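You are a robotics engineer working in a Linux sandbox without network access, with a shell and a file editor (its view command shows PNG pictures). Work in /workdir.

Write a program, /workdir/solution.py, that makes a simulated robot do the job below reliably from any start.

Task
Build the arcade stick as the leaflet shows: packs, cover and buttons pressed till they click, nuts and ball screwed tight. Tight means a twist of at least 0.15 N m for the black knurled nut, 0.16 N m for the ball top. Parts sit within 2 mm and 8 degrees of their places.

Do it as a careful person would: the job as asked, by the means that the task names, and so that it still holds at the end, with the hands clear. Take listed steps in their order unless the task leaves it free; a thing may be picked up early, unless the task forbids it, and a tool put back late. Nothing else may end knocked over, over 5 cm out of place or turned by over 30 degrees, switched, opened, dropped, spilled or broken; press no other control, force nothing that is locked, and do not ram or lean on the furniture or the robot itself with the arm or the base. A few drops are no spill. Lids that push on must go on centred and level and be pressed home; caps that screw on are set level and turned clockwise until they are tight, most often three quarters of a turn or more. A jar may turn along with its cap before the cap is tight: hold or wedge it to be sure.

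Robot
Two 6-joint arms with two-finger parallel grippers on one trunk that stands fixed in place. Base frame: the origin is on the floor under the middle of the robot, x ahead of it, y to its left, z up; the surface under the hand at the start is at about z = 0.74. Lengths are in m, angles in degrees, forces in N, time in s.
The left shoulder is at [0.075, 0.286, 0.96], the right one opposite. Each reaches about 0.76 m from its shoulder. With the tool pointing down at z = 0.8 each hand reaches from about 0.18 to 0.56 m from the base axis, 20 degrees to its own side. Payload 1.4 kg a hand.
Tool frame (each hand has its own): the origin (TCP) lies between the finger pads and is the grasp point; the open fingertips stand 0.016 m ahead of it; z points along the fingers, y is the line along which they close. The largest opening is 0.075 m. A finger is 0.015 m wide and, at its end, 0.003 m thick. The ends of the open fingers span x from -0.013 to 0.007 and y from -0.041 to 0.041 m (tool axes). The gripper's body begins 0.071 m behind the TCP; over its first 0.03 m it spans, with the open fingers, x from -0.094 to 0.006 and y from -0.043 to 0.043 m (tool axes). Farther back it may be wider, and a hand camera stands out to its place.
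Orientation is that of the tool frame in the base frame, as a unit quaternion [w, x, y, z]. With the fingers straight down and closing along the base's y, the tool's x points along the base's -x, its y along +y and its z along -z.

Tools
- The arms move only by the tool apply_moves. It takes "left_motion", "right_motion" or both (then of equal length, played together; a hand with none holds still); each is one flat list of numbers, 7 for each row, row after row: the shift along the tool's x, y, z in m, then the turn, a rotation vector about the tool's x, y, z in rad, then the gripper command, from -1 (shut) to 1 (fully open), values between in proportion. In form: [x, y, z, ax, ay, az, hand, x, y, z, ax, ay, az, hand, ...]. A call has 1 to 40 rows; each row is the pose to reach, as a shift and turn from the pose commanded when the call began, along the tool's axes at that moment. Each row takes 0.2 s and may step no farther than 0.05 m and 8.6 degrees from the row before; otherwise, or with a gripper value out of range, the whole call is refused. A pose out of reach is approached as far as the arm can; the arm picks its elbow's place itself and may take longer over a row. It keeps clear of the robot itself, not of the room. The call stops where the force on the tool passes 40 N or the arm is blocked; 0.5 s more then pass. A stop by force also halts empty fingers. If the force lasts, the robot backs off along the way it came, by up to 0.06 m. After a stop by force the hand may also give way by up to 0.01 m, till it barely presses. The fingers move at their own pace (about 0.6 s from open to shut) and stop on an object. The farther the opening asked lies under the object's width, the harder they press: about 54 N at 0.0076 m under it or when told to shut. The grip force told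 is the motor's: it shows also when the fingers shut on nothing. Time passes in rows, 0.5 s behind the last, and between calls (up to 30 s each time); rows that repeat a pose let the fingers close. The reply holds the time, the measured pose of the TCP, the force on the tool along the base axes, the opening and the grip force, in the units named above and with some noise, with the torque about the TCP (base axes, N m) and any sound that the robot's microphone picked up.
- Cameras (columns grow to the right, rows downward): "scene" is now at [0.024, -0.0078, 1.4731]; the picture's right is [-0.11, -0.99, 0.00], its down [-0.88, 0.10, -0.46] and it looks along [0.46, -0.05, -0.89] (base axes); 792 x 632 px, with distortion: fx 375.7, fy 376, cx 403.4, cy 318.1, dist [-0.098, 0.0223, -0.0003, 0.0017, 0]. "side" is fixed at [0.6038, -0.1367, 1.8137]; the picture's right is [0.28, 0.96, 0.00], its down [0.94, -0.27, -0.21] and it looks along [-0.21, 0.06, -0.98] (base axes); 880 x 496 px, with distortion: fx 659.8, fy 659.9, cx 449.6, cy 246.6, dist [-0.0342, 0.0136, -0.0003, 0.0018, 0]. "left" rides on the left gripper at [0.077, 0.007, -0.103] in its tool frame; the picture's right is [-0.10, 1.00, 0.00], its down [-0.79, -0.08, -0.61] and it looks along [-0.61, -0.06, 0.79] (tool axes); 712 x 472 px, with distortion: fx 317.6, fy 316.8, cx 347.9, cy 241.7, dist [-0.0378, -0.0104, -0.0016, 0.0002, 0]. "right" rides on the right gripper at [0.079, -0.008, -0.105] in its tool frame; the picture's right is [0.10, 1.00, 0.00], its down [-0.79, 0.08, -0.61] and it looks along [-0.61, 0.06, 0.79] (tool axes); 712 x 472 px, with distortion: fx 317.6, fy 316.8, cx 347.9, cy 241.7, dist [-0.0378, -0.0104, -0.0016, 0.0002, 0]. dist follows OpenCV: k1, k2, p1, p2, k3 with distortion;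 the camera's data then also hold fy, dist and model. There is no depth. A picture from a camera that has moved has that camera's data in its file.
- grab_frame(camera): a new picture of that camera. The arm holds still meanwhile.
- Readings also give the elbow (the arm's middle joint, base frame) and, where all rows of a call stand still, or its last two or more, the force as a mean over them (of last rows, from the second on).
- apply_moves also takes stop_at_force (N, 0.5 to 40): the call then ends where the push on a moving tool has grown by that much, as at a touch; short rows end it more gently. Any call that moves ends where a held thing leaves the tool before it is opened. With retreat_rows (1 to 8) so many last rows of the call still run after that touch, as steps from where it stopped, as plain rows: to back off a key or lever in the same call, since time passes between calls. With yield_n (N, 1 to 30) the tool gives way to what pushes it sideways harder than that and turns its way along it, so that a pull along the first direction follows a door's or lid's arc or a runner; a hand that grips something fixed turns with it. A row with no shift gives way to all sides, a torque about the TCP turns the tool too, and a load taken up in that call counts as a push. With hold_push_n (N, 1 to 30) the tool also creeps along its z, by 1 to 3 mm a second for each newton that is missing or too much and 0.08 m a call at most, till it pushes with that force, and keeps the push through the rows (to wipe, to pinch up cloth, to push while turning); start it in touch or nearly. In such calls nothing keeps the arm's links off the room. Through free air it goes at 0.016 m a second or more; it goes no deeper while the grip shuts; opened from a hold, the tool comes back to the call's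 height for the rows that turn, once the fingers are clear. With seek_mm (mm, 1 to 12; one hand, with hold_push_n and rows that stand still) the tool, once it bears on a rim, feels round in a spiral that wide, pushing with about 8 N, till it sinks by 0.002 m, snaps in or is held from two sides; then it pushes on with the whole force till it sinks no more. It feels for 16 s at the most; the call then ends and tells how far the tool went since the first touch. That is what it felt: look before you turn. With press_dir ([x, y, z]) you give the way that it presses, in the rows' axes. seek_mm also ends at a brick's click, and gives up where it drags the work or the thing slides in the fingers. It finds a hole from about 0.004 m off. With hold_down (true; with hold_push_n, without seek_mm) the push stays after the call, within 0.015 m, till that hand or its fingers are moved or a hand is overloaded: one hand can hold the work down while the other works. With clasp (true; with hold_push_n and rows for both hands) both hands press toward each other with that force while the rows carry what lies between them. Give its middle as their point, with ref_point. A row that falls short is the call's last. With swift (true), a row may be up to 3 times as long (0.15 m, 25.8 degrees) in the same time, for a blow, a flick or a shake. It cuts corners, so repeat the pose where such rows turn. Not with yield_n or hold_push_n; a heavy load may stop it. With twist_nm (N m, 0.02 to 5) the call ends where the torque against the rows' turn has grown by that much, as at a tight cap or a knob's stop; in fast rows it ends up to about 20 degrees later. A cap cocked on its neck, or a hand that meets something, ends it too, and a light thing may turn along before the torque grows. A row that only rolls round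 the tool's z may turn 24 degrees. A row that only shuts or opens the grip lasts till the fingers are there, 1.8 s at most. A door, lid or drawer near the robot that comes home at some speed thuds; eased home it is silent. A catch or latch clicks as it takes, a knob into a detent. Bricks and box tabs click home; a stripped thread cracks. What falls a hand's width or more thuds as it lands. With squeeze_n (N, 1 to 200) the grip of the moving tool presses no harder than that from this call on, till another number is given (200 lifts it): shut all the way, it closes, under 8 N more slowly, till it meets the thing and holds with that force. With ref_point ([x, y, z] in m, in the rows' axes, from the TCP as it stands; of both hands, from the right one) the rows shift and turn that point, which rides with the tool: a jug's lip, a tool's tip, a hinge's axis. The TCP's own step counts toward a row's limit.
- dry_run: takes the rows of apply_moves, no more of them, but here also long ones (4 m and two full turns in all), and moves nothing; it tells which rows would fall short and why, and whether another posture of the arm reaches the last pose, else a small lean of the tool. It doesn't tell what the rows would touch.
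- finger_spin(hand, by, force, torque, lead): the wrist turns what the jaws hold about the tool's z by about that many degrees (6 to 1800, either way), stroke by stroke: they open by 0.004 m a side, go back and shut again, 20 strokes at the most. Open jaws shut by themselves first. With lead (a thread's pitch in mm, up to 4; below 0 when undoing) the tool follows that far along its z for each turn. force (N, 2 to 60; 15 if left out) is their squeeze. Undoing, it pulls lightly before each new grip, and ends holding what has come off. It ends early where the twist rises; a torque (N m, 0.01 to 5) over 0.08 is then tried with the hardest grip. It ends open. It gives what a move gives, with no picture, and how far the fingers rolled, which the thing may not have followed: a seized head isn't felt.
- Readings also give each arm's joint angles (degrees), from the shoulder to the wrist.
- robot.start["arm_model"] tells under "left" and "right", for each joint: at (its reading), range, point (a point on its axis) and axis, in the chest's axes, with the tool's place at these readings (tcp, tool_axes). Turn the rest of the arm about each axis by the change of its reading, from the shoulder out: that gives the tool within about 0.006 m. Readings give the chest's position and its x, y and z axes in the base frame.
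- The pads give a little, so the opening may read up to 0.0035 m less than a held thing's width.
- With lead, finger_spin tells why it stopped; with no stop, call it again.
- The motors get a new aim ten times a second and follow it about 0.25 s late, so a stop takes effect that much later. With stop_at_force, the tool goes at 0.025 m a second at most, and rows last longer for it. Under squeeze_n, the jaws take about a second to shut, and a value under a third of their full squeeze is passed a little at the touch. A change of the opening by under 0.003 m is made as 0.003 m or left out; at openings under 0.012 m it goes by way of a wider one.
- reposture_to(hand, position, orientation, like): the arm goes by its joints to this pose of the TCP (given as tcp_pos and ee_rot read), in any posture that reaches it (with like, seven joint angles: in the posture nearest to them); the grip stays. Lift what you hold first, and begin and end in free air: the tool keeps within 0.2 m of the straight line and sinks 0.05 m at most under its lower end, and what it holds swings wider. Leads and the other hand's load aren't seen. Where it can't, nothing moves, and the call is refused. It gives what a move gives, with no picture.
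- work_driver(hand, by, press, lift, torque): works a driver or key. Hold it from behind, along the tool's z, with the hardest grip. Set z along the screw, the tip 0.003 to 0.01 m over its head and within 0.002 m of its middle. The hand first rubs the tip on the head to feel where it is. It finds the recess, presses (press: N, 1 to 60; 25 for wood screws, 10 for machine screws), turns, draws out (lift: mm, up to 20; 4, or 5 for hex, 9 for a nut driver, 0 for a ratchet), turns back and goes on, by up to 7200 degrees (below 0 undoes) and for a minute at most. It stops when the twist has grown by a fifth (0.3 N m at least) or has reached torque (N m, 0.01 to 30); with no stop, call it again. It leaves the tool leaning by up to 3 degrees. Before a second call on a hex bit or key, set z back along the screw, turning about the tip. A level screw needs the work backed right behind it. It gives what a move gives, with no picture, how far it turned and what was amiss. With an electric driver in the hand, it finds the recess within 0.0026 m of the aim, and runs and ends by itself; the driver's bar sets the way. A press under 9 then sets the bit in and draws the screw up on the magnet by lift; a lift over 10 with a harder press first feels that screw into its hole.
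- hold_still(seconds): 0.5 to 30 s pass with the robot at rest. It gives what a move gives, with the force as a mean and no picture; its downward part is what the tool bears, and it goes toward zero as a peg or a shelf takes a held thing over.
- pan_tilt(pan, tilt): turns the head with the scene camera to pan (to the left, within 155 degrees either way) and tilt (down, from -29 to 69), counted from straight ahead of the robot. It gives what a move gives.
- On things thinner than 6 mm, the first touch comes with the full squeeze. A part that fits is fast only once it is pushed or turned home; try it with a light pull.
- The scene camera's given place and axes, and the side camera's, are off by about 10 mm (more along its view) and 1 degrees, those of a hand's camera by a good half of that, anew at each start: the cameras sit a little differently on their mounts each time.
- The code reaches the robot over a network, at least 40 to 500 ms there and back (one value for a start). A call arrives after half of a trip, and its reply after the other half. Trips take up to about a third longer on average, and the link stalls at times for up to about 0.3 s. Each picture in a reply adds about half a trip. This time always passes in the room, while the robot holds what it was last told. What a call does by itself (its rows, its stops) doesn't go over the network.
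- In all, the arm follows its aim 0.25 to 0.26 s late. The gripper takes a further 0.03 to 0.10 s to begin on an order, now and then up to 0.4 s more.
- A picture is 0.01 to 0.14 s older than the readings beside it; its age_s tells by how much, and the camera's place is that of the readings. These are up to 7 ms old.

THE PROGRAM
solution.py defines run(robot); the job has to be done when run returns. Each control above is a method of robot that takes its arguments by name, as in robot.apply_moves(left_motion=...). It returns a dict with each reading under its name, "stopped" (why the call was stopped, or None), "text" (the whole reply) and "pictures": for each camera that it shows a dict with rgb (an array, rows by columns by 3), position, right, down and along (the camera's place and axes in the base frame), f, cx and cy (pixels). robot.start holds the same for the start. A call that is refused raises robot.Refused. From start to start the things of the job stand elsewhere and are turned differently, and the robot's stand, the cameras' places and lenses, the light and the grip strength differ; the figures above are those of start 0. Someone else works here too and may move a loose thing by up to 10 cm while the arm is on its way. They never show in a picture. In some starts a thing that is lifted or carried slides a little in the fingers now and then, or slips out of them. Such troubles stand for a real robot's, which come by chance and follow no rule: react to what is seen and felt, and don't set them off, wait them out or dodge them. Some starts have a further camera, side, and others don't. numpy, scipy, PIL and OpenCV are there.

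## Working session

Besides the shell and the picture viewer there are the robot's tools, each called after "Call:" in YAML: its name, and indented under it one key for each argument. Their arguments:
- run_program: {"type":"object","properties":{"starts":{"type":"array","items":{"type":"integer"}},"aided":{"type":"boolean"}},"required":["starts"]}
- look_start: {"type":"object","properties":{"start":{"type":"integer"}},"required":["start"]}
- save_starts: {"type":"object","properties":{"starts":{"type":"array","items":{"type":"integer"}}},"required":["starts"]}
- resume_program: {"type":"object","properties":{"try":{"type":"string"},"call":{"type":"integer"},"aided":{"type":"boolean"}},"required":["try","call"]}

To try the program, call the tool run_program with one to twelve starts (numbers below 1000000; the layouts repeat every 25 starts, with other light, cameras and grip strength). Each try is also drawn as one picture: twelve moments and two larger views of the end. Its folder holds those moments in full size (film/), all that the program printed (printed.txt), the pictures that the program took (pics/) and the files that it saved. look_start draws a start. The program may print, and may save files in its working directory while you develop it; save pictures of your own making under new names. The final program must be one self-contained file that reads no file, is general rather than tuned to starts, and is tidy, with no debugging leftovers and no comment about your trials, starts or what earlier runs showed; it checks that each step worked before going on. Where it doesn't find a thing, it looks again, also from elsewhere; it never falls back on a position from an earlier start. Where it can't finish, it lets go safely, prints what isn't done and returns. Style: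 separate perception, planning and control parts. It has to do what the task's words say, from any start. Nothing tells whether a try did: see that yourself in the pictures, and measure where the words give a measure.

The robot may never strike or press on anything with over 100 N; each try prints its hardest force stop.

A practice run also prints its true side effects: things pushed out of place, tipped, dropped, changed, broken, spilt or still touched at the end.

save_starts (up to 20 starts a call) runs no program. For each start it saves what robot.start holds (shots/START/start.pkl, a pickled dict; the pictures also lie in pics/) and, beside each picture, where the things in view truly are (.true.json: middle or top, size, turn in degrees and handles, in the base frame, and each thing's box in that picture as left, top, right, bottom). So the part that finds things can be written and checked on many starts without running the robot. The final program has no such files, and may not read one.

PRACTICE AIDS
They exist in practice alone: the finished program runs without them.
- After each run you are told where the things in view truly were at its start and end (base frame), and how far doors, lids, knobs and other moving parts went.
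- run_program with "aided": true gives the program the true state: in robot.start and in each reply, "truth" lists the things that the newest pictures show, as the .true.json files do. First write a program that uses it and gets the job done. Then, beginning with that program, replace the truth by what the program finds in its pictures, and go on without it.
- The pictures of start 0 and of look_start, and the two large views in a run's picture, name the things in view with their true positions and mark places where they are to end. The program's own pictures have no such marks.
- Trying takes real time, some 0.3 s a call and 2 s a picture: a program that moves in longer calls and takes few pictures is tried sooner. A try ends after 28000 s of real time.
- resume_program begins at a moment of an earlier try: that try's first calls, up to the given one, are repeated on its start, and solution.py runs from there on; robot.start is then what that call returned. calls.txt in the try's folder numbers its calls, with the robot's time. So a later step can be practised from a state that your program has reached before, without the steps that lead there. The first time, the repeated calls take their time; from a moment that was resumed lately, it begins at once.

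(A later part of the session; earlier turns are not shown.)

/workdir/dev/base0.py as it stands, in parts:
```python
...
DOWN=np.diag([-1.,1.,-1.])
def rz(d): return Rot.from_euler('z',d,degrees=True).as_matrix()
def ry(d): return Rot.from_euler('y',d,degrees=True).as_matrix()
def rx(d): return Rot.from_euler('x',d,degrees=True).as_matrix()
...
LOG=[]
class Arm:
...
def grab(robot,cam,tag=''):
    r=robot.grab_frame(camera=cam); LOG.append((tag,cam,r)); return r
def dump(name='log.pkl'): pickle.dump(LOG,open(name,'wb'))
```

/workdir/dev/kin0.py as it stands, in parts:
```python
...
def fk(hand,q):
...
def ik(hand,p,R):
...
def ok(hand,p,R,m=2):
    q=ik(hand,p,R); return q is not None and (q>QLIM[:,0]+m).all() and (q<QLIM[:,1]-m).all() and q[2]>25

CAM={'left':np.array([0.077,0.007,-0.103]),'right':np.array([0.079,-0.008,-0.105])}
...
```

View /workdir/v/a.png

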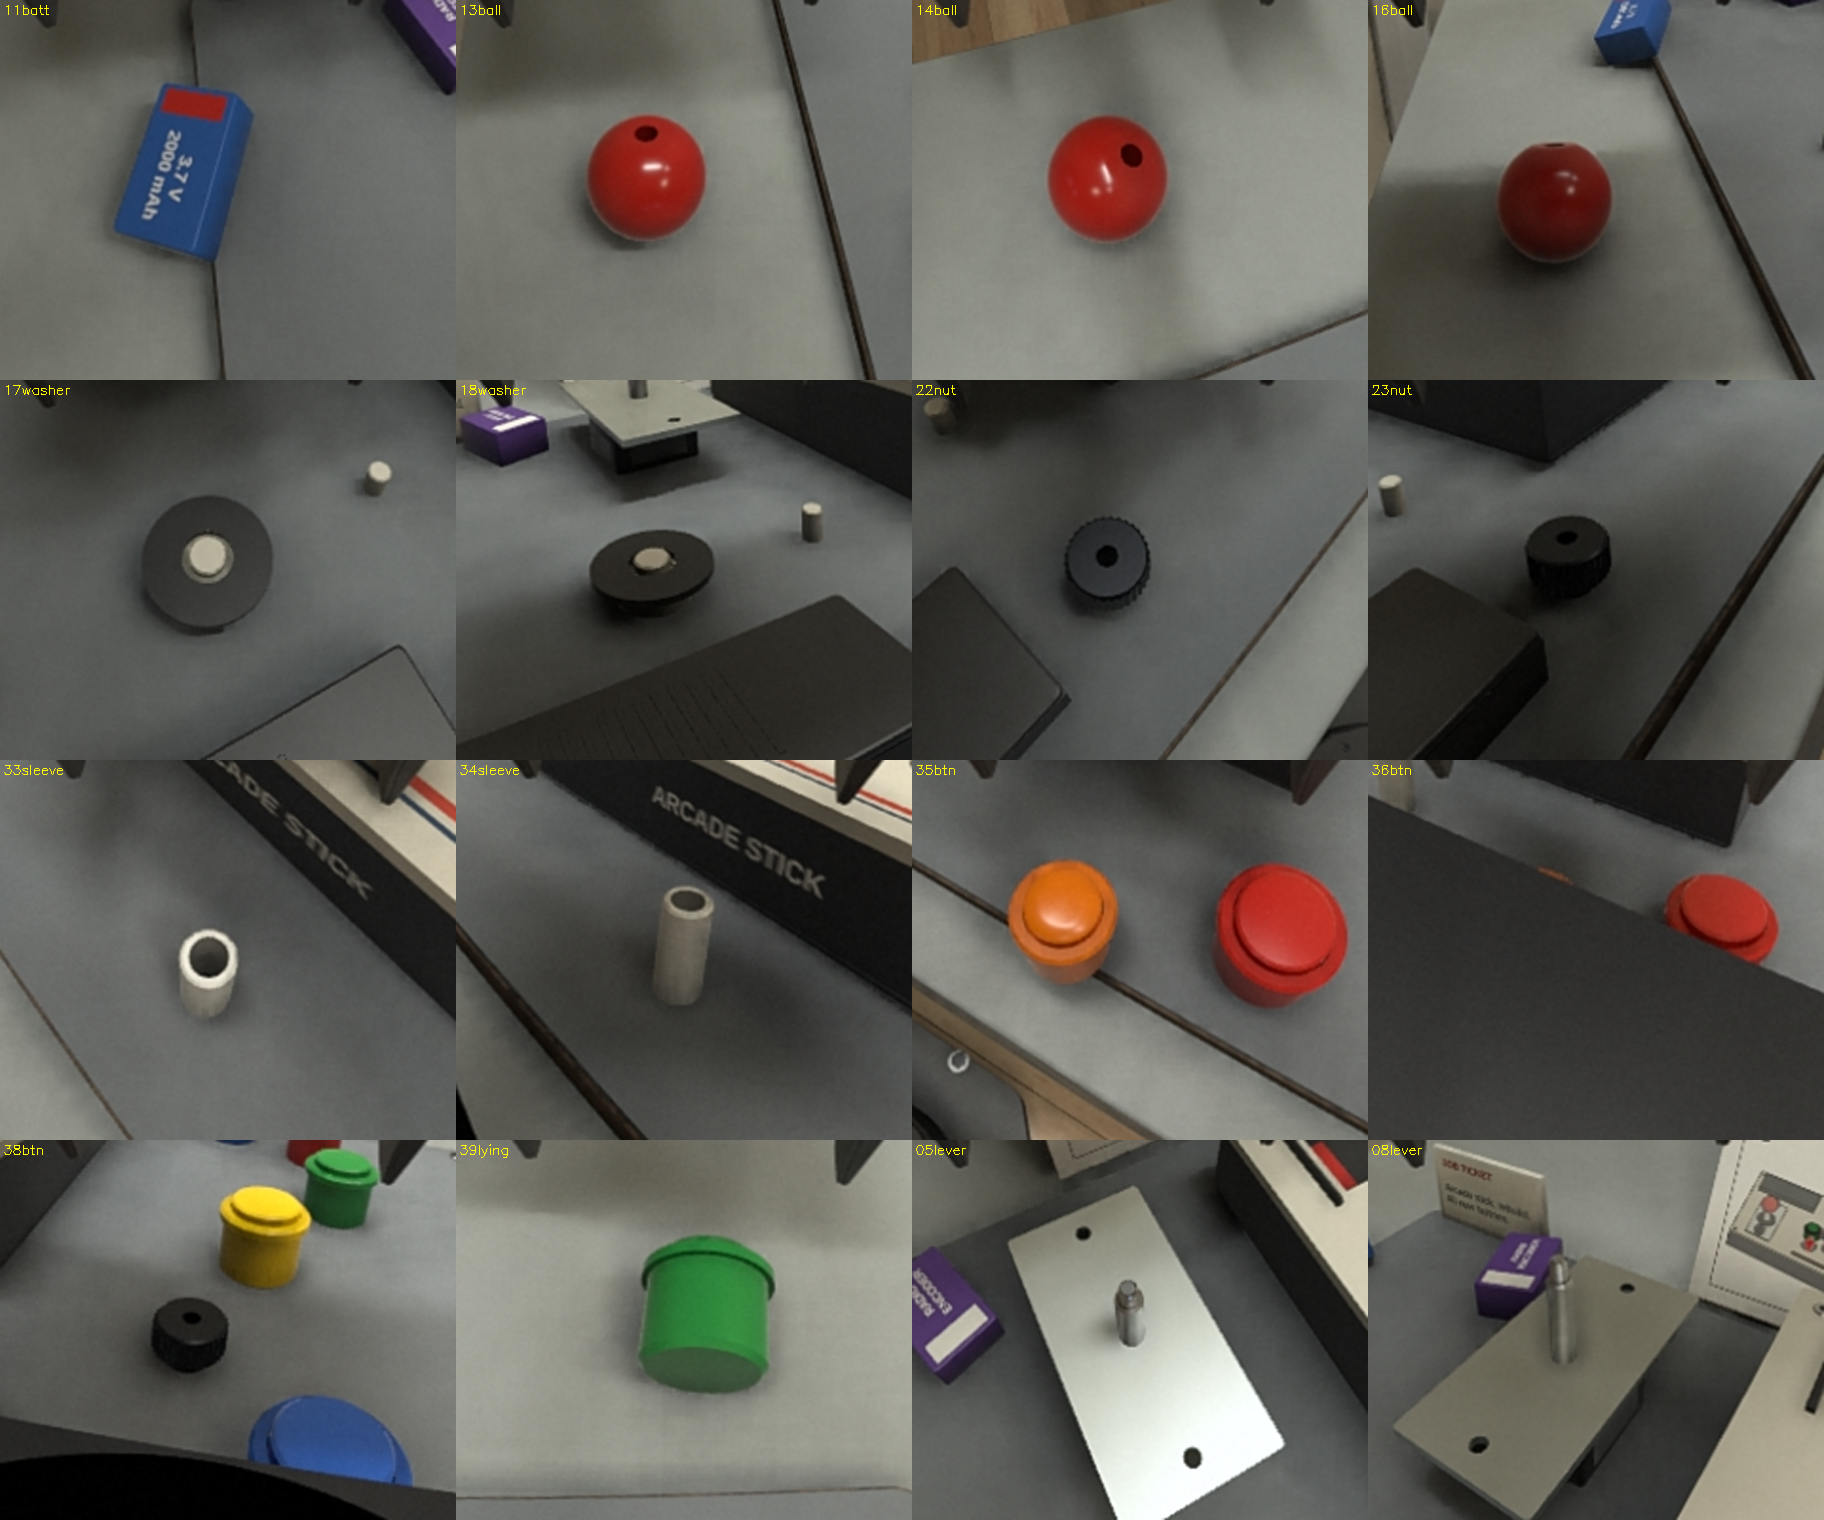

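View /workdir/v/b.png

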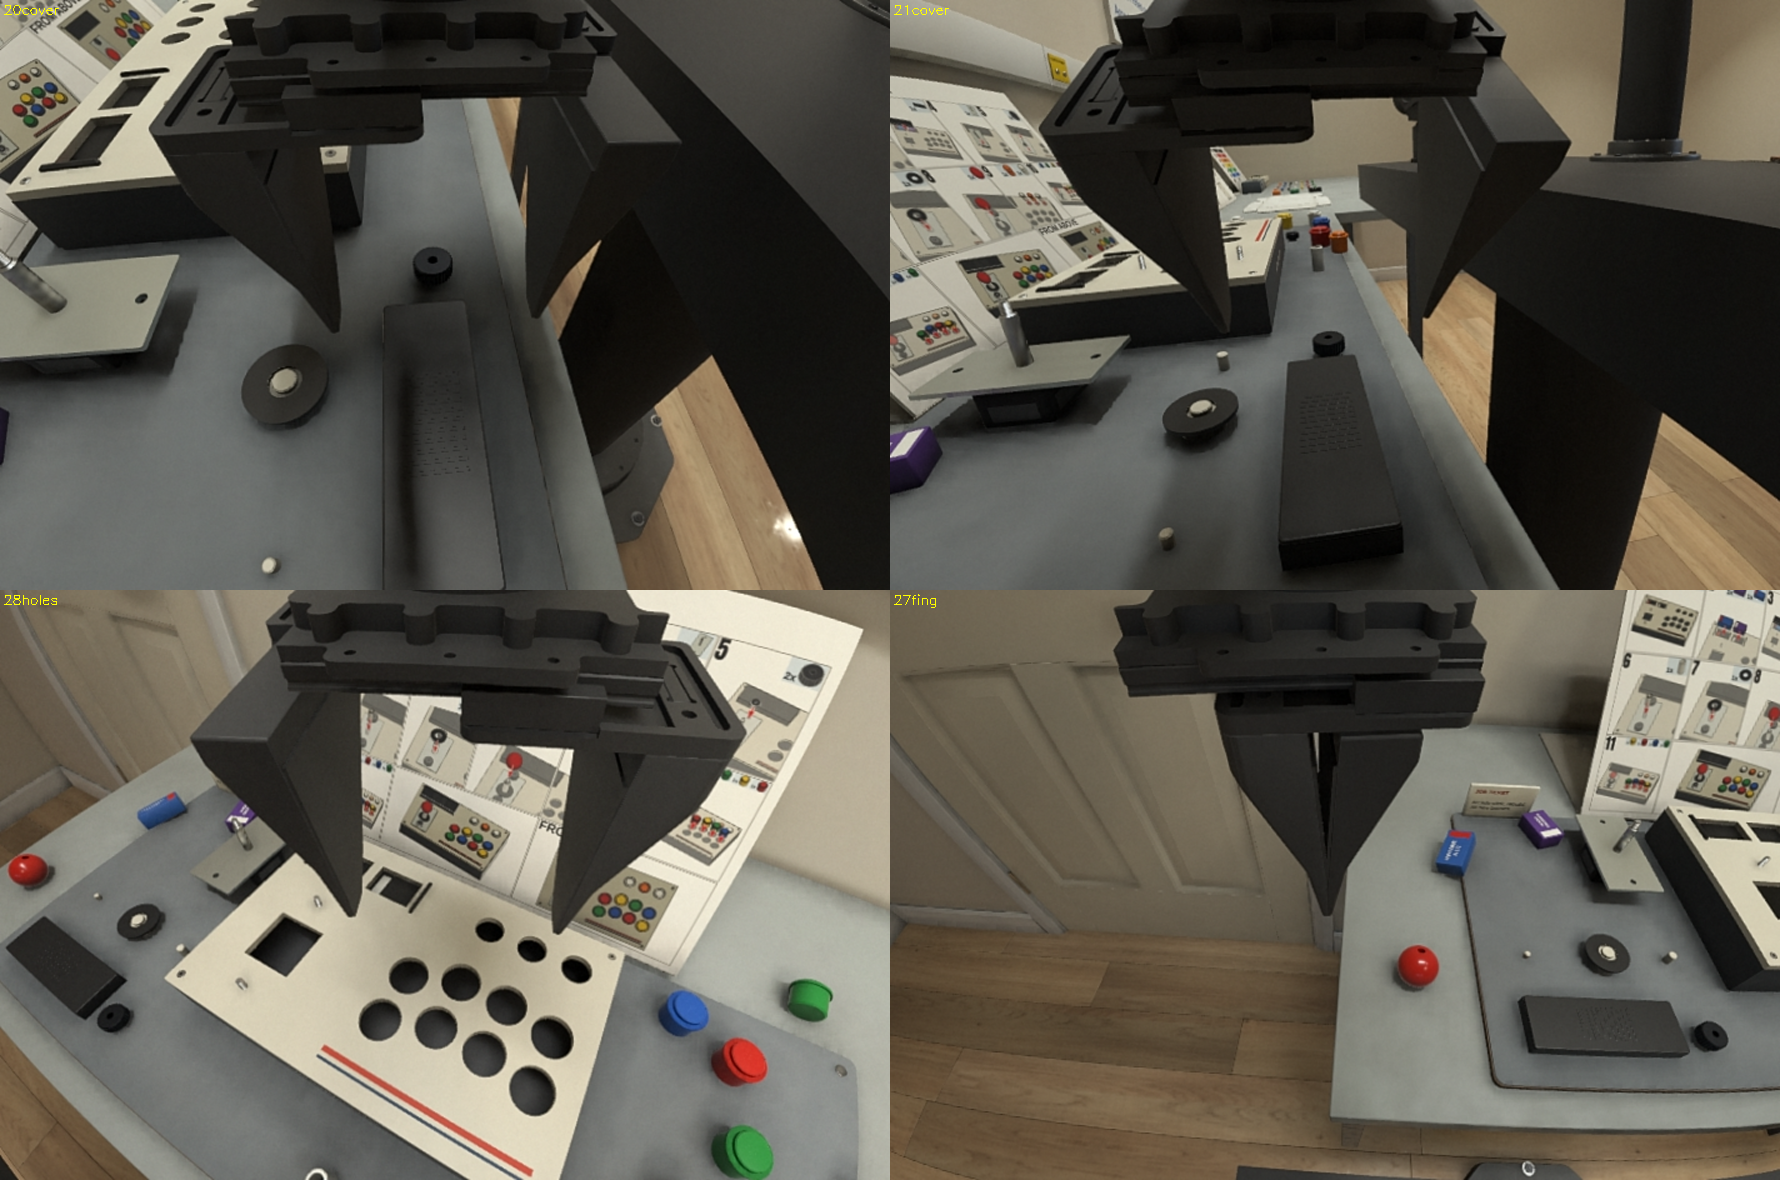

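```bash
cd /workdir; cat > dev/cam0.py <<'EOF'
import numpy as np, cv2, pickle
from scipy.spatial.transform import Rotation as Rot
from scipy.optimize import least_squares
from scipy import ndimage as ndi
np.set_printoptions(precision=4,suppress=True,linewidth=170)
class Cam:
    def __init__(s,pic):
        s.rgb=pic['rgb']; s.p=np.array(pic['position'],float); s.R=Rot.from_matrix(np.array([pic['right'],pic['down'],pic['along']]).T).as_matrix()
        s.K=np.array([[pic['f'],0,pic['cx']],[0,pic['fy'],pic['cy']],[0,0,1]]); s.d=np.array(pic['dist'],float)
    def proj(s,P,p=None,R=None):
        p=s.p if p is None else p; R=s.R if R is None else R
        X=(np.asarray(P,float)-p)@R; z=np.maximum(X[...,2],1e-3); x=X[...,0]/z; y=X[...,1]/z; r2=np.minimum(x*x+y*y,3)
        k1,k2,p1,p2,k3=s.d; g=1+k1*r2+k2*r2*r2
        return np.stack([s.K[0,0]*(x*g+2*p1*x*y+p2*(r2+2*x*x))+s.K[0,2],s.K[1,1]*(y*g+p1*(r2+2*y*y)+2*p2*x*y)+s.K[1,2]],-1)
    def norm(s,uv): return cv2.undistortPointsIter(np.asarray(uv,float).reshape(-1,1,2),s.K,s.d,None,None,(3,30,1e-9))[:,0]
    def rays(s,uv):
        x=s.norm(uv); return np.c_[x,np.ones(len(x))]@s.R.T
    def onplane(s,uv,z):
        d=s.rays(uv); return s.p+d*((z-s.p[2])/d[:,2])[:,None]
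    def rect(s,x0,x1,y0,y1,z,res):
        X,Y=np.meshgrid(np.arange(x1,x0,-res),np.arange(y1,y0,-res),indexing='ij')
        uv=s.proj(np.stack([X,Y,np.full_like(X,z)],-1)).astype(np.float32)
        return cv2.remap(s.rgb,uv[...,0],uv[...,1],cv2.INTER_CUBIC)
EOF
cat > /tmp/t.py <<'EOF'
exec(open('dev/cam0.py').read())
L=pickle.load(open('runs/004_start0/log.pkl','rb'))
ims=[]
for i in (29,1,2,31):
    c=Cam(L[i][2]['pictures'][L[i][1]]); ims.append(c.rect(0.27,0.53,-0.27,0.09,0.79,0.0004)[...,::-1])
cv2.imwrite('v/a.png',np.vstack([np.hstack(ims[:2]),np.hstack(ims[2:])]))
EOF
python3 /tmp/t.py
```

```text
(no output)
```

View /workdir/v/a.png

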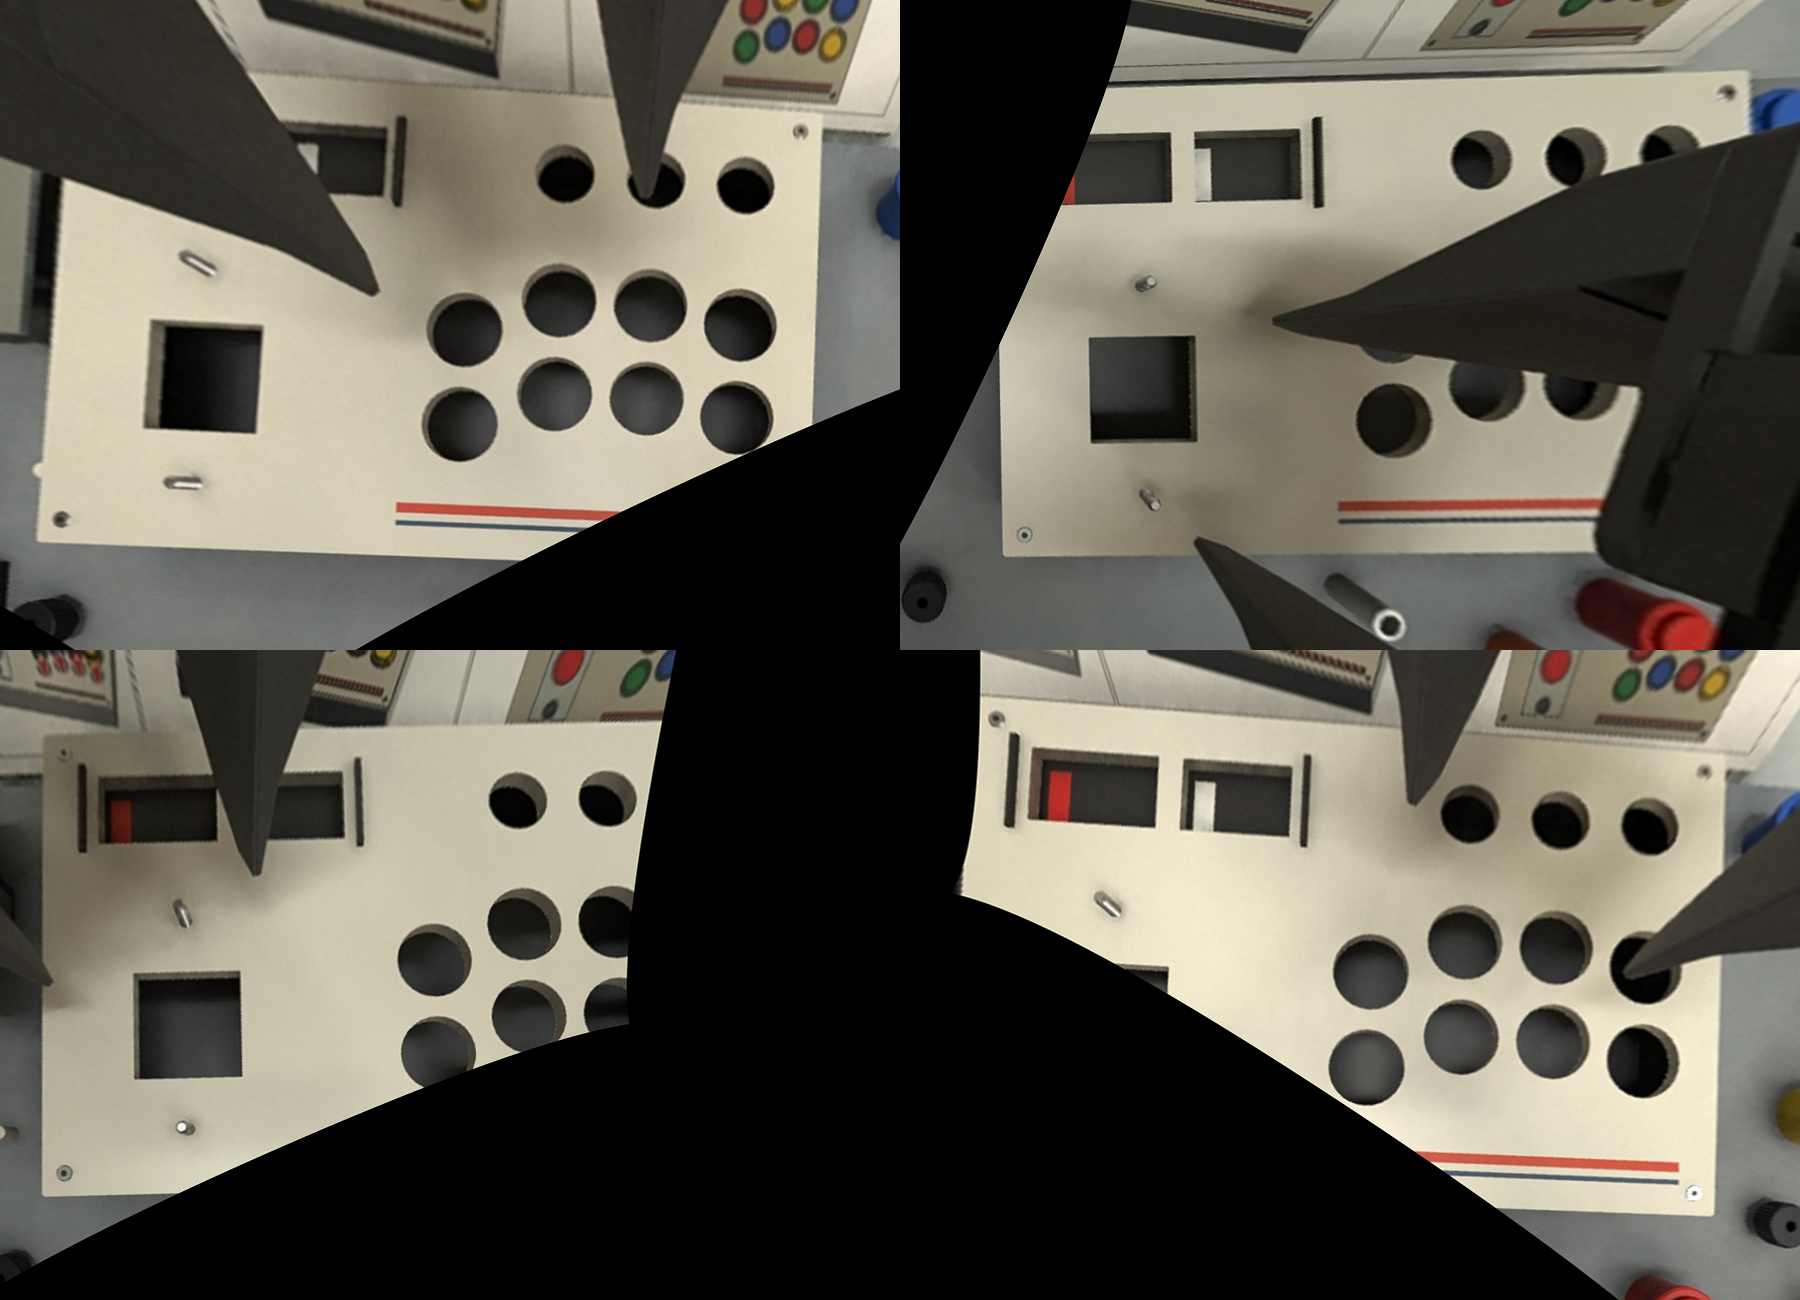

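```bash
cd /workdir; cat > dev/e3.py <<'EOF'
def jmove(A,q1,g=None,hold=1):
    q0=ik(A.h,A.p,A.R); g=A.g if g is None else g
    for n in range(1,200):
        P=[fk(A.h,q0+(q1-q0)*i/n) for i in range(n+1)]
        if all(np.linalg.norm(a[0]-b[0])<0.045 and np.degrees(Rot.from_matrix(a[1].T@b[1]).magnitude())<8.2 for a,b in zip(P,P[1:])): break
    P=P[1:]+[P[-1]]*hold
    for k in range(0,len(P),40):
        rows=[]
        for p,R in P[k:k+40]: rows+=list(A.R.T@(p-A.p))+list(Rot.from_matrix(A.R.T@R).as_rotvec())+[g]
        A.last=A.r.apply_moves(**{A.h+'_motion':[float(x) for x in rows]}); A.p,A.R=P[k:k+40][-1]
    A.g=g; A.qc=q1; A.q0=q0
    q=np.array(A.last[A.h+'_joint angles'])[[0,1,3,4,5,6]]
    print(A.h,np.round(q1,1),'dq',np.round(q-q1,1),'dir',np.sign(q1-q0),A.last['stopped'],[l for l in A.last['text'].split('\n') if 'reach' in l or 'clear' in l])
def snap(robot,A,tag):
    r=grab(robot,A.h,tag); LOG[-1]=(tag,A.h,r,A.last,A.qc,A.q0)
def run(robot):
    t0=time.time()
    L,R=Arm(robot,'left'),Arm(robot,'right')
    park={'left':np.array([-45,10,90,80,90,-15.]),'right':np.array([-45,10,90,80,90,-15.])}
    jmove(R,park['right']); jmove(L,park['left'])
    robot.pan_tilt(pan=0,tilt=58)
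    r=grab(robot,'scene'); w=[t for t in r['truth'] if t['name']=='dust washer'][0]['centre']
    c=np.array([w[0]+0.065,w[1]-0.255,0.79]); rng=np.random.default_rng(1)
    print(robot.dry_run(left_motion=[0,0,0.01,0,0,0,1]))
    print('wall',time.time()-t0)
    for A in (L,R):
        n=0
        while n<16:
            tgt=c+rng.uniform(-1,1,3)*[0.06,0.12,0]; Rr=rz(rng.uniform(-130,130))@rx(rng.uniform(-25,25))@ry(-rng.uniform(-25,35))@DOWN
            a=np.radians(rng.uniform(10,25)); ray=np.array([-np.sin(a),rng.uniform(-.5,.5),np.cos(a)]); ray/=np.linalg.norm(ray)
            p=tgt-Rr@(CAM[A.h]+ray*rng.uniform(0.2,0.33))
            if not ok(A.h,p,Rr,4) or p[2]<0.9 or p[0]<0.25 or (p+Rr@CAM[A.h])[0]<0.2 or p[0]>c[0]+0.1 or (Rr@ray)[2]>-0.7: continue
            jmove(A,ik(A.h,p,Rr)); snap(robot,A,'cal'); n+=1
        jmove(A,park[A.h])
        print('wall',time.time()-t0)
    dump()
EOF
cat dev/base0.py dev/kin0.py dev/e3.py > solution.py
```

```text
(no output)
```

Call:
run_program:
  starts: [0,9,20,4]
  aided: true

```text
start 0: the program ran to its end; ended at 115 s after 71 calls; force stops 0; side effects: none; picture: runs/005_start0/film.png
truly, at the start (base frame, m): lever unit middle [0.445, 0.125, 0.782], turned -90.0 degrees; shaft sleeve middle [0.262, -0.114, 0.762], turned 94.0 degrees; dust washer middle [0.335, 0.165, 0.758], turned -90.0 degrees; battery pack middle [0.45, 0.285, 0.756], turned 158.0 degrees; encoder module middle [0.491, 0.185, 0.757], turned 19.0 degrees; bay cover middle [0.27, 0.19, 0.755], turned -90.0 degrees; black knurled nut middle [0.296, -0.308, 0.755], turned 8.0 degrees; black knurled nut middle [0.264, 0.102, 0.755], turned -106.0 degrees; ball top middle [0.313, 0.333, 0.757], turned 159.0 degrees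; small white button middle [0.407, -0.457, 0.762], turned -88.0 degrees; small orange button middle [0.228, -0.199, 0.762], turned 93.0 degrees; small white button middle [0.254, -0.441, 0.762], turned 30.0 degrees; large red button middle [0.468, -0.351, 0.762], turned 3.0 degrees; large yellow button middle [0.313, -0.438, 0.762], turned 146.0 degrees; large green button middle [0.404, -0.359, 0.762], turned 173.0 degrees; large blue button middle [0.246, -0.343, 0.762], turned 140.0 degrees
truly, at the end (base frame, m): lever unit middle [0.445, 0.125, 0.782], turned -90.0 degrees; shaft sleeve middle [0.262, -0.114, 0.762], turned 94.0 degrees; dust washer middle [0.335, 0.165, 0.758], turned -90.0 degrees; battery pack middle [0.45, 0.285, 0.756], turned 158.0 degrees; encoder module middle [0.491, 0.185, 0.757], turned 19.0 degrees; bay cover middle [0.27, 0.19, 0.755], turned -90.0 degrees; black knurled nut middle [0.296, -0.308, 0.755], turned 8.0 degrees; black knurled nut middle [0.264, 0.102, 0.755], turned -106.0 degrees; ball top middle [0.313, 0.334, 0.757], turned 158.0 degrees; small white button middle [0.407, -0.457, 0.762], turned -88.0 degrees; small orange button middle [0.228, -0.199, 0.762], turned 93.0 degrees; small white button middle [0.254, -0.441, 0.762], turned 30.0 degrees; large red button middle [0.468, -0.351, 0.762], turned 3.0 degrees; large yellow button middle [0.313, -0.438, 0.762], turned 146.0 degrees; large green button middle [0.404, -0.359, 0.762], turned 173.0 degrees; large blue button middle [0.246, -0.343, 0.762], turned 140.0 degrees
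0.5  0.7  0.4] dir [-1.  1. -1.  1. -1. -1.] None []
left [ 49.1  36.6  69.8  75.4  87.6 -40.6] dq [-0.2  1.1  0.  -0.2 -0.5  0.6] dir [ 1. -1. -1.  1.  1. -1.] None []
left [31.  43.3 70.4 77.7 64.8 96.3] dq [ 0.2 -0.5 -0.4 -0.2  0.6 -0.5] dir [-1.  1.  1.  1. -1.  1.] None []
left [ 40.9  38.3  62.5  64.4 105.  110.9] dq [-0.2  1.2  0.3  0.8 -0.4  0. ] dir [ 1. -1. -1. -1.  1.  1.] None []
left [-45.  10.  90.  80.  90. -15.] dq [ 0.   0.6 -0.2 -0.6  0.5  0.2] dir [-1. -1.  1.  1. -1. -1.] None []
wall 153.89291143417358
right [ 52.8  17.9  86.   69.  109.8 -27.7] dq [-0.5 -0.4  0.1  0.6 -0.3  0.2] dir [ 1.  1. -1. -1.  1. -1.] None []
right [19.2 13.1 96.2 69.7 84.2 94.9] dq [ 0.2  0.8 -0.3  0.1  0.6 -0.6] dir [-1. -1.  1.  1. -1.  1.] None []
right [ 24.9   5.7 103.5  55.1 102.  -23.6] dq [-0.2  0.8 -0.7  0.8 -0.6  0.8] dir [ 1. -1.  1. -1.  1. -1.] None []
right [ 9.1 25.5 82.7 80.1 64.4 15.3] dq [ 0.1 -0.7  0.6 -0.4  0.5 -0.8] dir [-1.  1. -1.  1. -1.  1.] None []
right [24.4 27.7 90.  42.8 66.4 -1.7] dq [-0.2 -0.5 -0.7  0.7 -0.3  0.7] dir [ 1.  1.  1. -1.  1. -1.] None []
right [ 19.9  36.3  71.9  80.3  80.9 -79.5] dq [ 0.3 -0.7  0.7 -0.8 -0.5  0.5] dir [-1.  1. -1.  1.  1. -1.] None []
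right [ 34.3   9.1  95.9  60.5  79.3 -45.3] dq [ 0.1  0.6 -0.4  0.7  0.1 -0. ] dir [ 1. -1.  1. -1. -1.  1.] None []
right [ 29.3   7.4 104.1  64.   98.7 -42.4] dq [ 0.4  0.7 -0.5 -0.4 -0.6 -0.4] dir [-1. -1.  1.  1.  1.  1.] None []
right [ 45.5  26.   83.4  64.5  94.3 -35.7] dq [ 0.2 -0.2 -0.3 -0.3  0.6  0.1] dir [ 1.  1. -1.  1. -1.  1.] None []
right [  0.5   8.8 109.7  48.5  68.5   8. ] dq [ 0.3  0.8 -0.5  0.8  0.5 -0.7] dir [-1. -1.  1. -1. -1.  1.] None []
right [31.5 30.7 62.5 67.4 77.2 17.1] dq [-0.2 -0.8  0.6 -0.9 -0.5 -0.2] dir [ 1.  1. -1.  1.  1.  1.] None []
right [  8.8  12.2 100.4  54.6  94.8  35.9] dq [ 0.4  0.5 -0.1  0.7 -0.6 -0.3] dir [-1. -1.  1. -1.  1.  1.] None []
right [29.  36.6 69.3 76.6 80.3 82.3] dq [ 0.1 -0.1 -1.2  0.6  0.6 -0.1] dir [ 1.  1. -1.  1. -1.  1.] None []
right [12.6 39.  67.4 75.9 80.3 61.6] dq [-0.3 -1.1  0.6  0.3  0.5  0.3] dir [-1.  1. -1. -1. -1. -1.] None []
right [ 30.7  11.2 106.1  45.4 106.9  76.7] dq [-0.4  0.8 -0.5  0.5 -0.6 -0.3] dir [ 1. -1.  1. -1.  1.  1.] None []
right [ 36.   16.6 109.2  16.5  98.5  47.3] dq [-0.2 -0.8 -0.3  0.6  0.6  0.4] dir [ 1.  1.  1. -1. -1. -1.] None []
right [-45.  10.  90.  80.  90. -15.] dq [ 0.4  0.7  0.4 -0.4  0.7  0.7] dir [-1. -1. -1.  1. -1. -1.] None []
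wall 257.39057326316833

start 9: the program ran to its end; ended at 139 s after 71 calls; force stops 0; side effects: none; picture: runs/005_start9/film.png
truly, at the start (base frame, m): lever unit middle [0.445, 0.225, 0.782], turned -90.0 degrees; shaft sleeve middle [0.265, -0.051, 0.762], turned 80.0 degrees; dust washer middle [0.335, 0.265, 0.758], turned -90.0 degrees; battery pack middle [0.482, 0.365, 0.757], turned -61.0 degrees; encoder module middle [0.421, 0.291, 0.757], turned -58.0 degrees; bay cover middle [0.27, 0.29, 0.755], turned -90.0 degrees; black knurled nut middle [0.234, -0.097, 0.755], turned 65.0 degrees; black knurled nut middle [0.539, 0.264, 0.751], turned -96.0 degrees; ball top middle [0.378, 0.441, 0.757], turned 131.0 degrees; small white button middle [0.463, -0.306, 0.762], turned 124.0 degrees; small orange button middle [0.271, 0.097, 0.762], turned -139.0 degrees; small white button middle [0.238, 0.002, 0.762], turned -37.0 degrees; large red button middle [0.322, -0.339, 0.762], turned 148.0 degrees; large yellow button middle [0.54, -0.269, 0.758], turned -56.0 degrees; large green button middle [0.436, -0.18, 0.762], turned 68.0 degrees; large blue button middle [0.251, -0.357, 0.762], turned 120.0 degrees
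truly, at the end (base frame, m): lever unit middle [0.445, 0.225, 0.782], turned -90.0 degrees; shaft sleeve middle [0.265, -0.051, 0.762], turned 80.0 degrees; dust washer middle [0.335, 0.265, 0.758], turned -90.0 degrees; battery pack middle [0.482, 0.365, 0.757], turned -61.0 degrees; encoder module middle [0.421, 0.291, 0.757], turned -58.0 degrees; bay cover middle [0.27, 0.29, 0.755], turned -90.0 degrees; black knurled nut middle [0.234, -0.097, 0.755], turned 65.0 degrees; black knurled nut middle [0.539, 0.264, 0.751], turned -96.0 degrees; ball top middle [0.378, 0.441, 0.757], turned 131.0 degrees; small white button middle [0.463, -0.306, 0.762], turned 124.0 degrees; small orange button middle [0.271, 0.097, 0.762], turned -139.0 degrees; small white button middle [0.238, 0.002, 0.762], turned -37.0 degrees; large red button middle [0.322, -0.339, 0.762], turned 148.0 degrees; large yellow button middle [0.54, -0.269, 0.758], turned -56.0 degrees; large green button middle [0.436, -0.18, 0.762], turned 68.0 degrees; large blue button middle [0.251, -0.357, 0.762], turned 120.0 degrees
  1. -1.  1. -1. -1.] None []
left [ 46.2  43.4  52.   79.4 112.8 -15.8] dq [-0.2 -0.7  0.6 -0.7 -0.7 -0.7] dir [ 1.  1. -1.  1.  1.  1.] None []
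left [ 46.9  31.1  80.8  72.5  97.4 -81.2] dq [-0.3  1.  -0.2  0.5  0.3  0.3] dir [ 1. -1.  1. -1. -1. -1.] None []
left [ 57.2  34.   63.5  66.8 105.4  84.7] dq [-0.3 -0.7  0.7  0.6 -0.8 -0.9] dir [ 1.  1. -1. -1.  1.  1.] None []
left [-45.  10.  90.  80.  90. -15.] dq [ 0.2  1.1 -0.6 -1.   0.6  0.8] dir [-1. -1.  1.  1. -1. -1.] None []
wall 120.68146252632141
right [ 59.9  19.1  86.5  64.3 103.  -59. ] dq [ 0.  -0.4 -0.4  0.7 -0.4  0.8] dir [ 1.  1. -1. -1.  1. -1.] None []
right [15.2 30.9 83.9 55.2 73.  45.2] dq [ 0.3 -0.6  0.2  0.4  0.8 -0.6] dir [-1.  1. -1. -1. -1.  1.] None []
right [ 37.4  27.   81.9  71.4  81.9 -46.8] dq [-0.3  1.   0.2 -0.3 -0.7  0.5] dir [ 1. -1. -1.  1.  1. -1.] None []
right [ 60.   13.  109.7  46.8  98.3 -55.2] dq [-0.2  1.  -0.8  0.7 -0.5  0.6] dir [ 1. -1.  1. -1.  1. -1.] None []
right [ 27.9  18.3 100.5  40.8  87.5  40.4] dq [ 0.3 -0.4  0.   0.4  0.5 -0.7] dir [-1.  1. -1. -1. -1.  1.] None []
right [47.2 38.1 58.3 61.9 75.9 -9.5] dq [-0.3 -1.2  1.5 -1.1  0.5  0.5] dir [ 1.  1. -1.  1. -1. -1.] None []
right [ 42.3  40.3  61.4  63.8 105.3  27.8] dq [ 0.3 -0.8 -0.1 -0.4 -0.3 -0.5] dir [-1.  1.  1.  1.  1.  1.] None []
right [ 43.3  14.7 100.3  50.7  79.6 -86.7] dq [-0.1  0.9 -0.5  0.6  0.7  0.5] dir [ 1. -1.  1. -1. -1. -1.] None []
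right [ 49.3  24.4  79.9  55.2 103.   52.9] dq [-0.3 -0.5  0.3 -0.3 -0.6 -0.6] dir [ 1.  1. -1.  1.  1.  1.] None []
right [ 10.1   8.3 102.5  57.5  87.8   7.4] dq [-0.   0.2  0.1 -0.6  0.5  0.5] dir [-1. -1.  1.  1. -1. -1.] None []
right [ 18.3  13.7 102.4  65.4  65.1  90. ] dq [-0.2 -0.3  0.1 -0.2  0.5 -0.3] dir [ 1.  1. -1.  1. -1.  1.] None []
right [ 29.3  35.5  76.4  60.4  97.3 -29.2] dq [-0.3 -0.5  0.1  0.7 -0.6  0.5] dir [ 1.  1. -1. -1.  1. -1.] None []
right [ 37.6  -2.2 117.9  36.3  86.4 -57.1] dq [-0.3  0.4 -0.3  0.5  0.6  0.5] dir [ 1. -1.  1. -1. -1. -1.] None []
right [38.  32.  74.9 64.9 94.8 80.7] dq [-0.2 -0.9  0.7 -0.6 -0.5 -0.5] dir [ 1.  1. -1.  1.  1.  1.] None []
right [ 33.7  22.7  83.5  71.4  84.7 109.5] dq [ 0.2  1.1 -0.7 -0.2  0.7 -0.4] dir [-1. -1.  1.  1. -1.  1.] None []
right [ 39.1  18.3  87.9  61.4 105.4  -9.4] dq [-0.2  1.  -0.7  0.8 -0.4  0.6] dir [ 1. -1.  1. -1.  1. -1.] None []
right [-45.  10.  90.  80.  90. -15.] dq [ 0.1  0.3  0.1 -0.5  0.6  0.4] dir [-1. -1.  1.  1. -1. -1.] None []
wall 226.4398467540741

start 20: the program ran to its end; ended at 123 s after 71 calls; force stops 0; side effects: none; picture: runs/005_start20/film.png
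truly, at the start (base frame, m): lever unit middle [0.545, 0.275, 0.782], turned -90.0 degrees; shaft sleeve middle [0.555, 0.326, 0.762], turned 8.0 degrees; dust washer middle [0.435, 0.315, 0.758], turned -90.0 degrees; battery pack middle [0.56, 0.37, 0.757], turned 90.0 degrees; encoder module middle [0.504, 0.42, 0.757], turned 6.0 degrees; bay cover middle [0.347, 0.341, 0.755], turned -75.0 degrees; black knurled nut middle [0.327, 0.139, 0.755], turned -104.0 degrees; black knurled nut middle [0.359, -0.086, 0.755], turned 175.0 degrees; ball top middle [0.328, 0.213, 0.765], turned 141.0 degrees; small white button middle [0.666, -0.285, 0.753], turned 149.0 degrees; small orange button middle [0.352, 0.063, 0.762], turned 111.0 degrees; small white button middle [0.353, -0.219, 0.762], turned 86.0 degrees; large red button middle [0.373, -0.282, 0.762], turned -113.0 degrees; large yellow button middle [0.449, -0.224, 0.762], turned 91.0 degrees; large green button middle [0.587, -0.134, 0.762], turned 61.0 degrees; large blue button middle [0.367, -0.13, 0.762], turned -171.0 degrees
truly, at the end (base frame, m): lever unit middle [0.545, 0.275, 0.782], turned -90.0 degrees; shaft sleeve middle [0.555, 0.326, 0.762], turned 8.0 degrees; dust washer middle [0.435, 0.315, 0.758], turned -90.0 degrees; battery pack middle [0.56, 0.37, 0.757], turned 90.0 degrees; encoder module middle [0.504, 0.42, 0.757], turned 6.0 degrees; bay cover middle [0.347, 0.341, 0.755], turned -75.0 degrees; black knurled nut middle [0.327, 0.139, 0.755], turned -104.0 degrees; black knurled nut middle [0.359, -0.086, 0.755], turned 175.0 degrees; ball top middle [0.328, 0.213, 0.765], turned 141.0 degrees; small white button middle [0.666, -0.285, 0.753], turned 149.0 degrees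; small orange button middle [0.352, 0.063, 0.762], turned 111.0 degrees; small white button middle [0.353, -0.219, 0.762], turned 86.0 degrees; large red button middle [0.373, -0.282, 0.762], turned -113.0 degrees; large yellow button middle [0.449, -0.224, 0.762], turned 91.0 degrees; large green button middle [0.587, -0.134, 0.762], turned 61.0 degrees; large blue button middle [0.367, -0.13, 0.762], turned -171.0 degrees
 0.6  0.1 -0.5  0.7] dir [-1. -1.  1. -1.  1. -1.] None []
left [ 16.2  33.   62.6  80.2  69.4 -95.5] dq [ 0.2 -0.6  0.6 -0.7  0.6  0.4] dir [-1.  1. -1.  1. -1. -1.] None []
left [ 33.   42.   63.2  77.4  98.2 -95.2] dq [-0.3 -1.   0.3  0.3 -0.7 -0.1] dir [ 1.  1.  1. -1.  1.  1.] None []
left [ 43.3  40.6  52.9  67.6 101.3  71.1] dq [-0.2  0.5  0.8  0.3 -0.3 -0.3] dir [ 1. -1. -1. -1.  1.  1.] None []
left [-45.  10.  90.  80.  90. -15.] dq [ 0.2  0.7 -0.2 -0.6  0.4  0.5] dir [-1. -1.  1.  1. -1. -1.] None []
wall 118.04140949249268
right [ 52.4  45.4  45.7  77.3 101.6 -66.6] dq [-0.5 -1.6  1.2  0.1 -0.4  0.3] dir [ 1.  1. -1. -1.  1. -1.] None []
right [ 51.8  33.6  80.4  54.5  96.8 -63.4] dq [-0.1  0.8 -0.4  0.6  0.5 -0.6] dir [-1. -1.  1. -1. -1.  1.] None []
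right [27.6 44.8 59.4 55.4 87.4 40.1] dq [ 0.4 -1.3  1.4 -0.4  0.8 -0.4] dir [-1.  1. -1.  1. -1.  1.] None []
right [ 39.3  40.5  62.1  63.9  78.6 -90.7] dq [-0.2  0.9  0.1 -0.6  0.5  0.5] dir [ 1. -1.  1.  1. -1. -1.] None []
right [14.3 33.2 68.4 66.5 88.6 11.6] dq [ 0.3  1.1 -0.2 -0.6 -0.6 -0.3] dir [-1. -1.  1.  1.  1.  1.] None []
right [49.9 38.9 60.7 57.2 95.9 36.6] dq [-0.1 -0.3  0.2  0.4 -0.7 -0.4] dir [ 1.  1. -1. -1.  1.  1.] None []
right [20.4 39.1 65.3 76.3 65.1 92.4] dq [ 0.2 -0.5 -0.7 -0.4  0.7 -0.3] dir [-1.  1.  1.  1. -1.  1.] None []
right [ 34.5  21.6  89.8  40.7  85.  -59.8] dq [-0.2  1.3 -0.5  0.5 -0.4  0.6] dir [ 1. -1.  1. -1.  1. -1.] None []
right [ 36.2  49.6  38.4  78.8 104.8 -12.3] dq [-0.3 -1.3  1.6 -1.2 -0.8 -0.4] dir [ 1.  1. -1.  1.  1.  1.] None []
right [20.  35.2 73.5 52.  74.  27.7] dq [ 0.2  1.2 -0.4  0.5  0.6 -0.3] dir [-1. -1.  1. -1. -1.  1.] None []
right [24.8 49.3 43.6 76.1 98.1 51.6] dq [-0.2 -1.3  1.1 -0.9 -0.3 -0.3] dir [ 1.  1. -1.  1.  1.  1.] None []
right [ 39.5  57.9  32.   75.6 109.3  85.6] dq [ 0.2 -0.8  0.4 -0.5 -0.5 -0.2] dir [ 1.  1. -1. -1.  1.  1.] None []
right [ 42.6  62.   33.8  47.5 102.5  52.6] dq [-0.1 -0.8 -0.5  0.6  0.9  0.6] dir [ 1.  1.  1. -1. -1. -1.] None []
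right [33.5 34.5 78.7 50.5 75.5 77.3] dq [ 0.3  0.4  0.3 -0.   0.5 -0.4] dir [-1. -1.  1.  1. -1.  1.] None []
right [42.4 58.2 29.8 81.5 94.7 -9.3] dq [-0.3 -0.8  0.3 -0.6 -0.8  0.5] dir [ 1.  1. -1.  1.  1. -1.] None []
right [ 39.3  27.8  82.4  44.9 107.9 -20.6] dq [ 0.2  0.5 -1.   0.5 -0.3  0.5] dir [-1. -1.  1. -1.  1. -1.] None []
right [-45.  10.  90.  80.  90. -15.] dq [ 0.2  0.5 -0.4 -0.3  0.5 -0.2] dir [-1. -1.  1.  1. -1.  1.] None []
wall 208.26460671424866

start 4: the program ran to its end; ended at 111 s after 71 calls; force stops 0; side effects: none; picture: runs/005_start4/film.png
truly, at the start (base frame, m): lever unit middle [0.545, 0.125, 0.782], turned -90.0 degrees; shaft sleeve middle [0.536, 0.269, 0.762], turned 93.0 degrees; dust washer middle [0.435, 0.165, 0.758], turned -90.0 degrees; battery pack middle [0.576, 0.229, 0.757], turned 1.0 degrees; encoder module middle [0.483, 0.278, 0.757], turned -92.0 degrees; bay cover middle [0.37, 0.19, 0.755], turned -90.0 degrees; black knurled nut middle [0.326, -0.057, 0.755], turned -20.0 degrees; black knurled nut middle [0.454, 0.107, 0.755], turned 112.0 degrees; ball top middle [0.433, 0.235, 0.765], turned -90.0 degrees; small white button middle [0.389, -0.291, 0.762], turned 37.0 degrees; small orange button middle [0.327, -0.288, 0.762], turned -147.0 degrees; small white button middle [0.496, -0.437, 0.762], turned 159.0 degrees; large red button middle [0.493, -0.36, 0.762], turned 138.0 degrees; large yellow button middle [0.659, -0.436, 0.756], turned -82.0 degrees; large green button middle [0.35, -0.453, 0.762], turned -20.0 degrees; large blue button middle [0.408, -0.445, 0.762], turned 171.0 degrees
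truly, at the end (base frame, m): lever unit middle [0.545, 0.125, 0.782], turned -90.0 degrees; shaft sleeve middle [0.536, 0.269, 0.762], turned 93.0 degrees; dust washer middle [0.435, 0.165, 0.758], turned -90.0 degrees; battery pack middle [0.576, 0.229, 0.757], turned 1.0 degrees; encoder module middle [0.483, 0.278, 0.757], turned -92.0 degrees; bay cover middle [0.37, 0.19, 0.755], turned -90.0 degrees; black knurled nut middle [0.326, -0.057, 0.755], turned -20.0 degrees; black knurled nut middle [0.454, 0.107, 0.755], turned 112.0 degrees; ball top middle [0.433, 0.235, 0.765], turned -90.0 degrees; small white button middle [0.389, -0.291, 0.762], turned 37.0 degrees; small orange button middle [0.327, -0.288, 0.762], turned -147.0 degrees; small white button middle [0.496, -0.437, 0.762], turned 159.0 degrees; large red button middle [0.493, -0.36, 0.762], turned 138.0 degrees; large yellow button middle [0.659, -0.436, 0.756], turned -82.0 degrees; large green button middle [0.35, -0.453, 0.762], turned -20.0 degrees; large blue button middle [0.408, -0.445, 0.762], turned 171.0 degrees
-1.  1.  1. -1.] None []
left [ 40.   47.3  37.6  69.6 104.8   4.6] dq [-0.   2.7 -3.6  2.7 -0.3  0.6] dir [-1. -1.  1. -1.  1. -1.] None []
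left [ 45.4  57.1  30.9  57.9  87.1 -41.3] dq [-0.2 -0.5 -0.   0.5  0.4  0.3] dir [ 1.  1. -1. -1. -1. -1.] None []
left [ 46.7  23.   81.9  47.8  84.3 -12.2] dq [-0.3  0.7 -1.3  1.4  0.5 -0.3] dir [ 1. -1.  1. -1. -1.  1.] None []
left [-45.  10.  90.  80.  90. -15.] dq [ 0.7  1.2 -1.2 -0.2 -0.1  0.1] dir [-1. -1.  1.  1.  1. -1.] None []
wall 95.71377849578857
right [ 28.5  38.3  69.5  47.3  81.6 -57. ] dq [-0.1 -1.2  0.8  0.3  0.3  0.5] dir [ 1.  1. -1. -1. -1. -1.] None []
right [20.4 15.  90.8 49.6 92.8 47.8] dq [ 0.1  0.8 -0.1 -0.6 -0.5 -0.5] dir [-1. -1.  1.  1.  1.  1.] None []
right [ 36.7  14.6 106.1  40.3 103.5 -69.9] dq [-0.   0.4 -0.2  0.5 -0.4  0.8] dir [ 1. -1.  1. -1.  1. -1.] None []
right [ 17.4   0.5 110.1  45.5  96.9 -39.9] dq [ 0.5  0.8  0.2 -1.1  0.4 -0.3] dir [-1. -1.  1.  1. -1.  1.] None []
right [ 25.3  10.8 108.3  37.7  97.4 102.7] dq [-0.3 -0.5  0.6  0.4 -0.2 -0.6] dir [ 1.  1. -1. -1.  1.  1.] None []
right [ 18.6  33.8  69.   67.1 102.3  83.9] dq [-0.1 -0.9  0.9 -0.7 -0.5 -0. ] dir [-1.  1. -1.  1.  1. -1.] None []
right [-7.9 24.4 88.9 62.6 75.9 -7.6] dq [-0.1  0.5 -0.6  0.7  0.4  0. ] dir [-1. -1.  1. -1. -1. -1.] None []
right [-7.7 50.7 50.6 83.  65.4 28. ] dq [-0.2 -0.9  1.1 -0.7  0.3 -0.3] dir [ 1.  1. -1.  1. -1.  1.] None []
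right [  0.4  49.3  47.6  70.   80.1 -37.3] dq [-0.2  0.8  0.1  0.6 -0.4  0.4] dir [ 1. -1. -1. -1.  1. -1.] None []
right [ 30.7  27.1  83.2  60.9 110.5  24.4] dq [-0.2  0.8 -0.6  0.5 -0.8 -0.8] dir [ 1. -1.  1. -1.  1.  1.] None []
right [ 45.2  40.9  64.6  67.2 109.5  -1.2] dq [-0.1 -1.1  1.1 -0.7  0.4  0.4] dir [ 1.  1. -1.  1. -1. -1.] None []
right [ 22.8  37.6  59.   80.9  73.3 -29.1] dq [ 0.2  0.9  0.4 -0.5  0.3  0.5] dir [-1. -1. -1.  1. -1. -1.] None []
right [ 33.5  61.7  28.9  77.4 109.7  44.7] dq [-0.1 -0.6 -0.   0.4 -0.4 -0.3] dir [ 1.  1. -1. -1.  1.  1.] None []
right [  16.9   24.9   90.1   50.1   64.8 -109.1] dq [ 0.2  1.  -0.5  0.6  0.2  0.1] dir [-1. -1.  1. -1. -1. -1.] None []
right [ 52.8  15.3  97.4  54.   91.3 -54.4] dq [ 0.4  0.6 -0.3 -0.6 -0.3  0. ] dir [ 1. -1.  1.  1.  1.  1.] None []
right [ 36.7  48.9  37.9  83.  118.7  79.2] dq [ 0.1 -0.8  0.5 -0.3 -0.7 -0.3] dir [-1.  1. -1.  1.  1.  1.] None []
right [-45.  10.  90.  80.  90. -15.] dq [ 0.1  0.6 -0.3 -0.1  0.5  0.2] dir [-1. -1.  1. -1. -1. -1.] None []
wall 188.6584038734436
```

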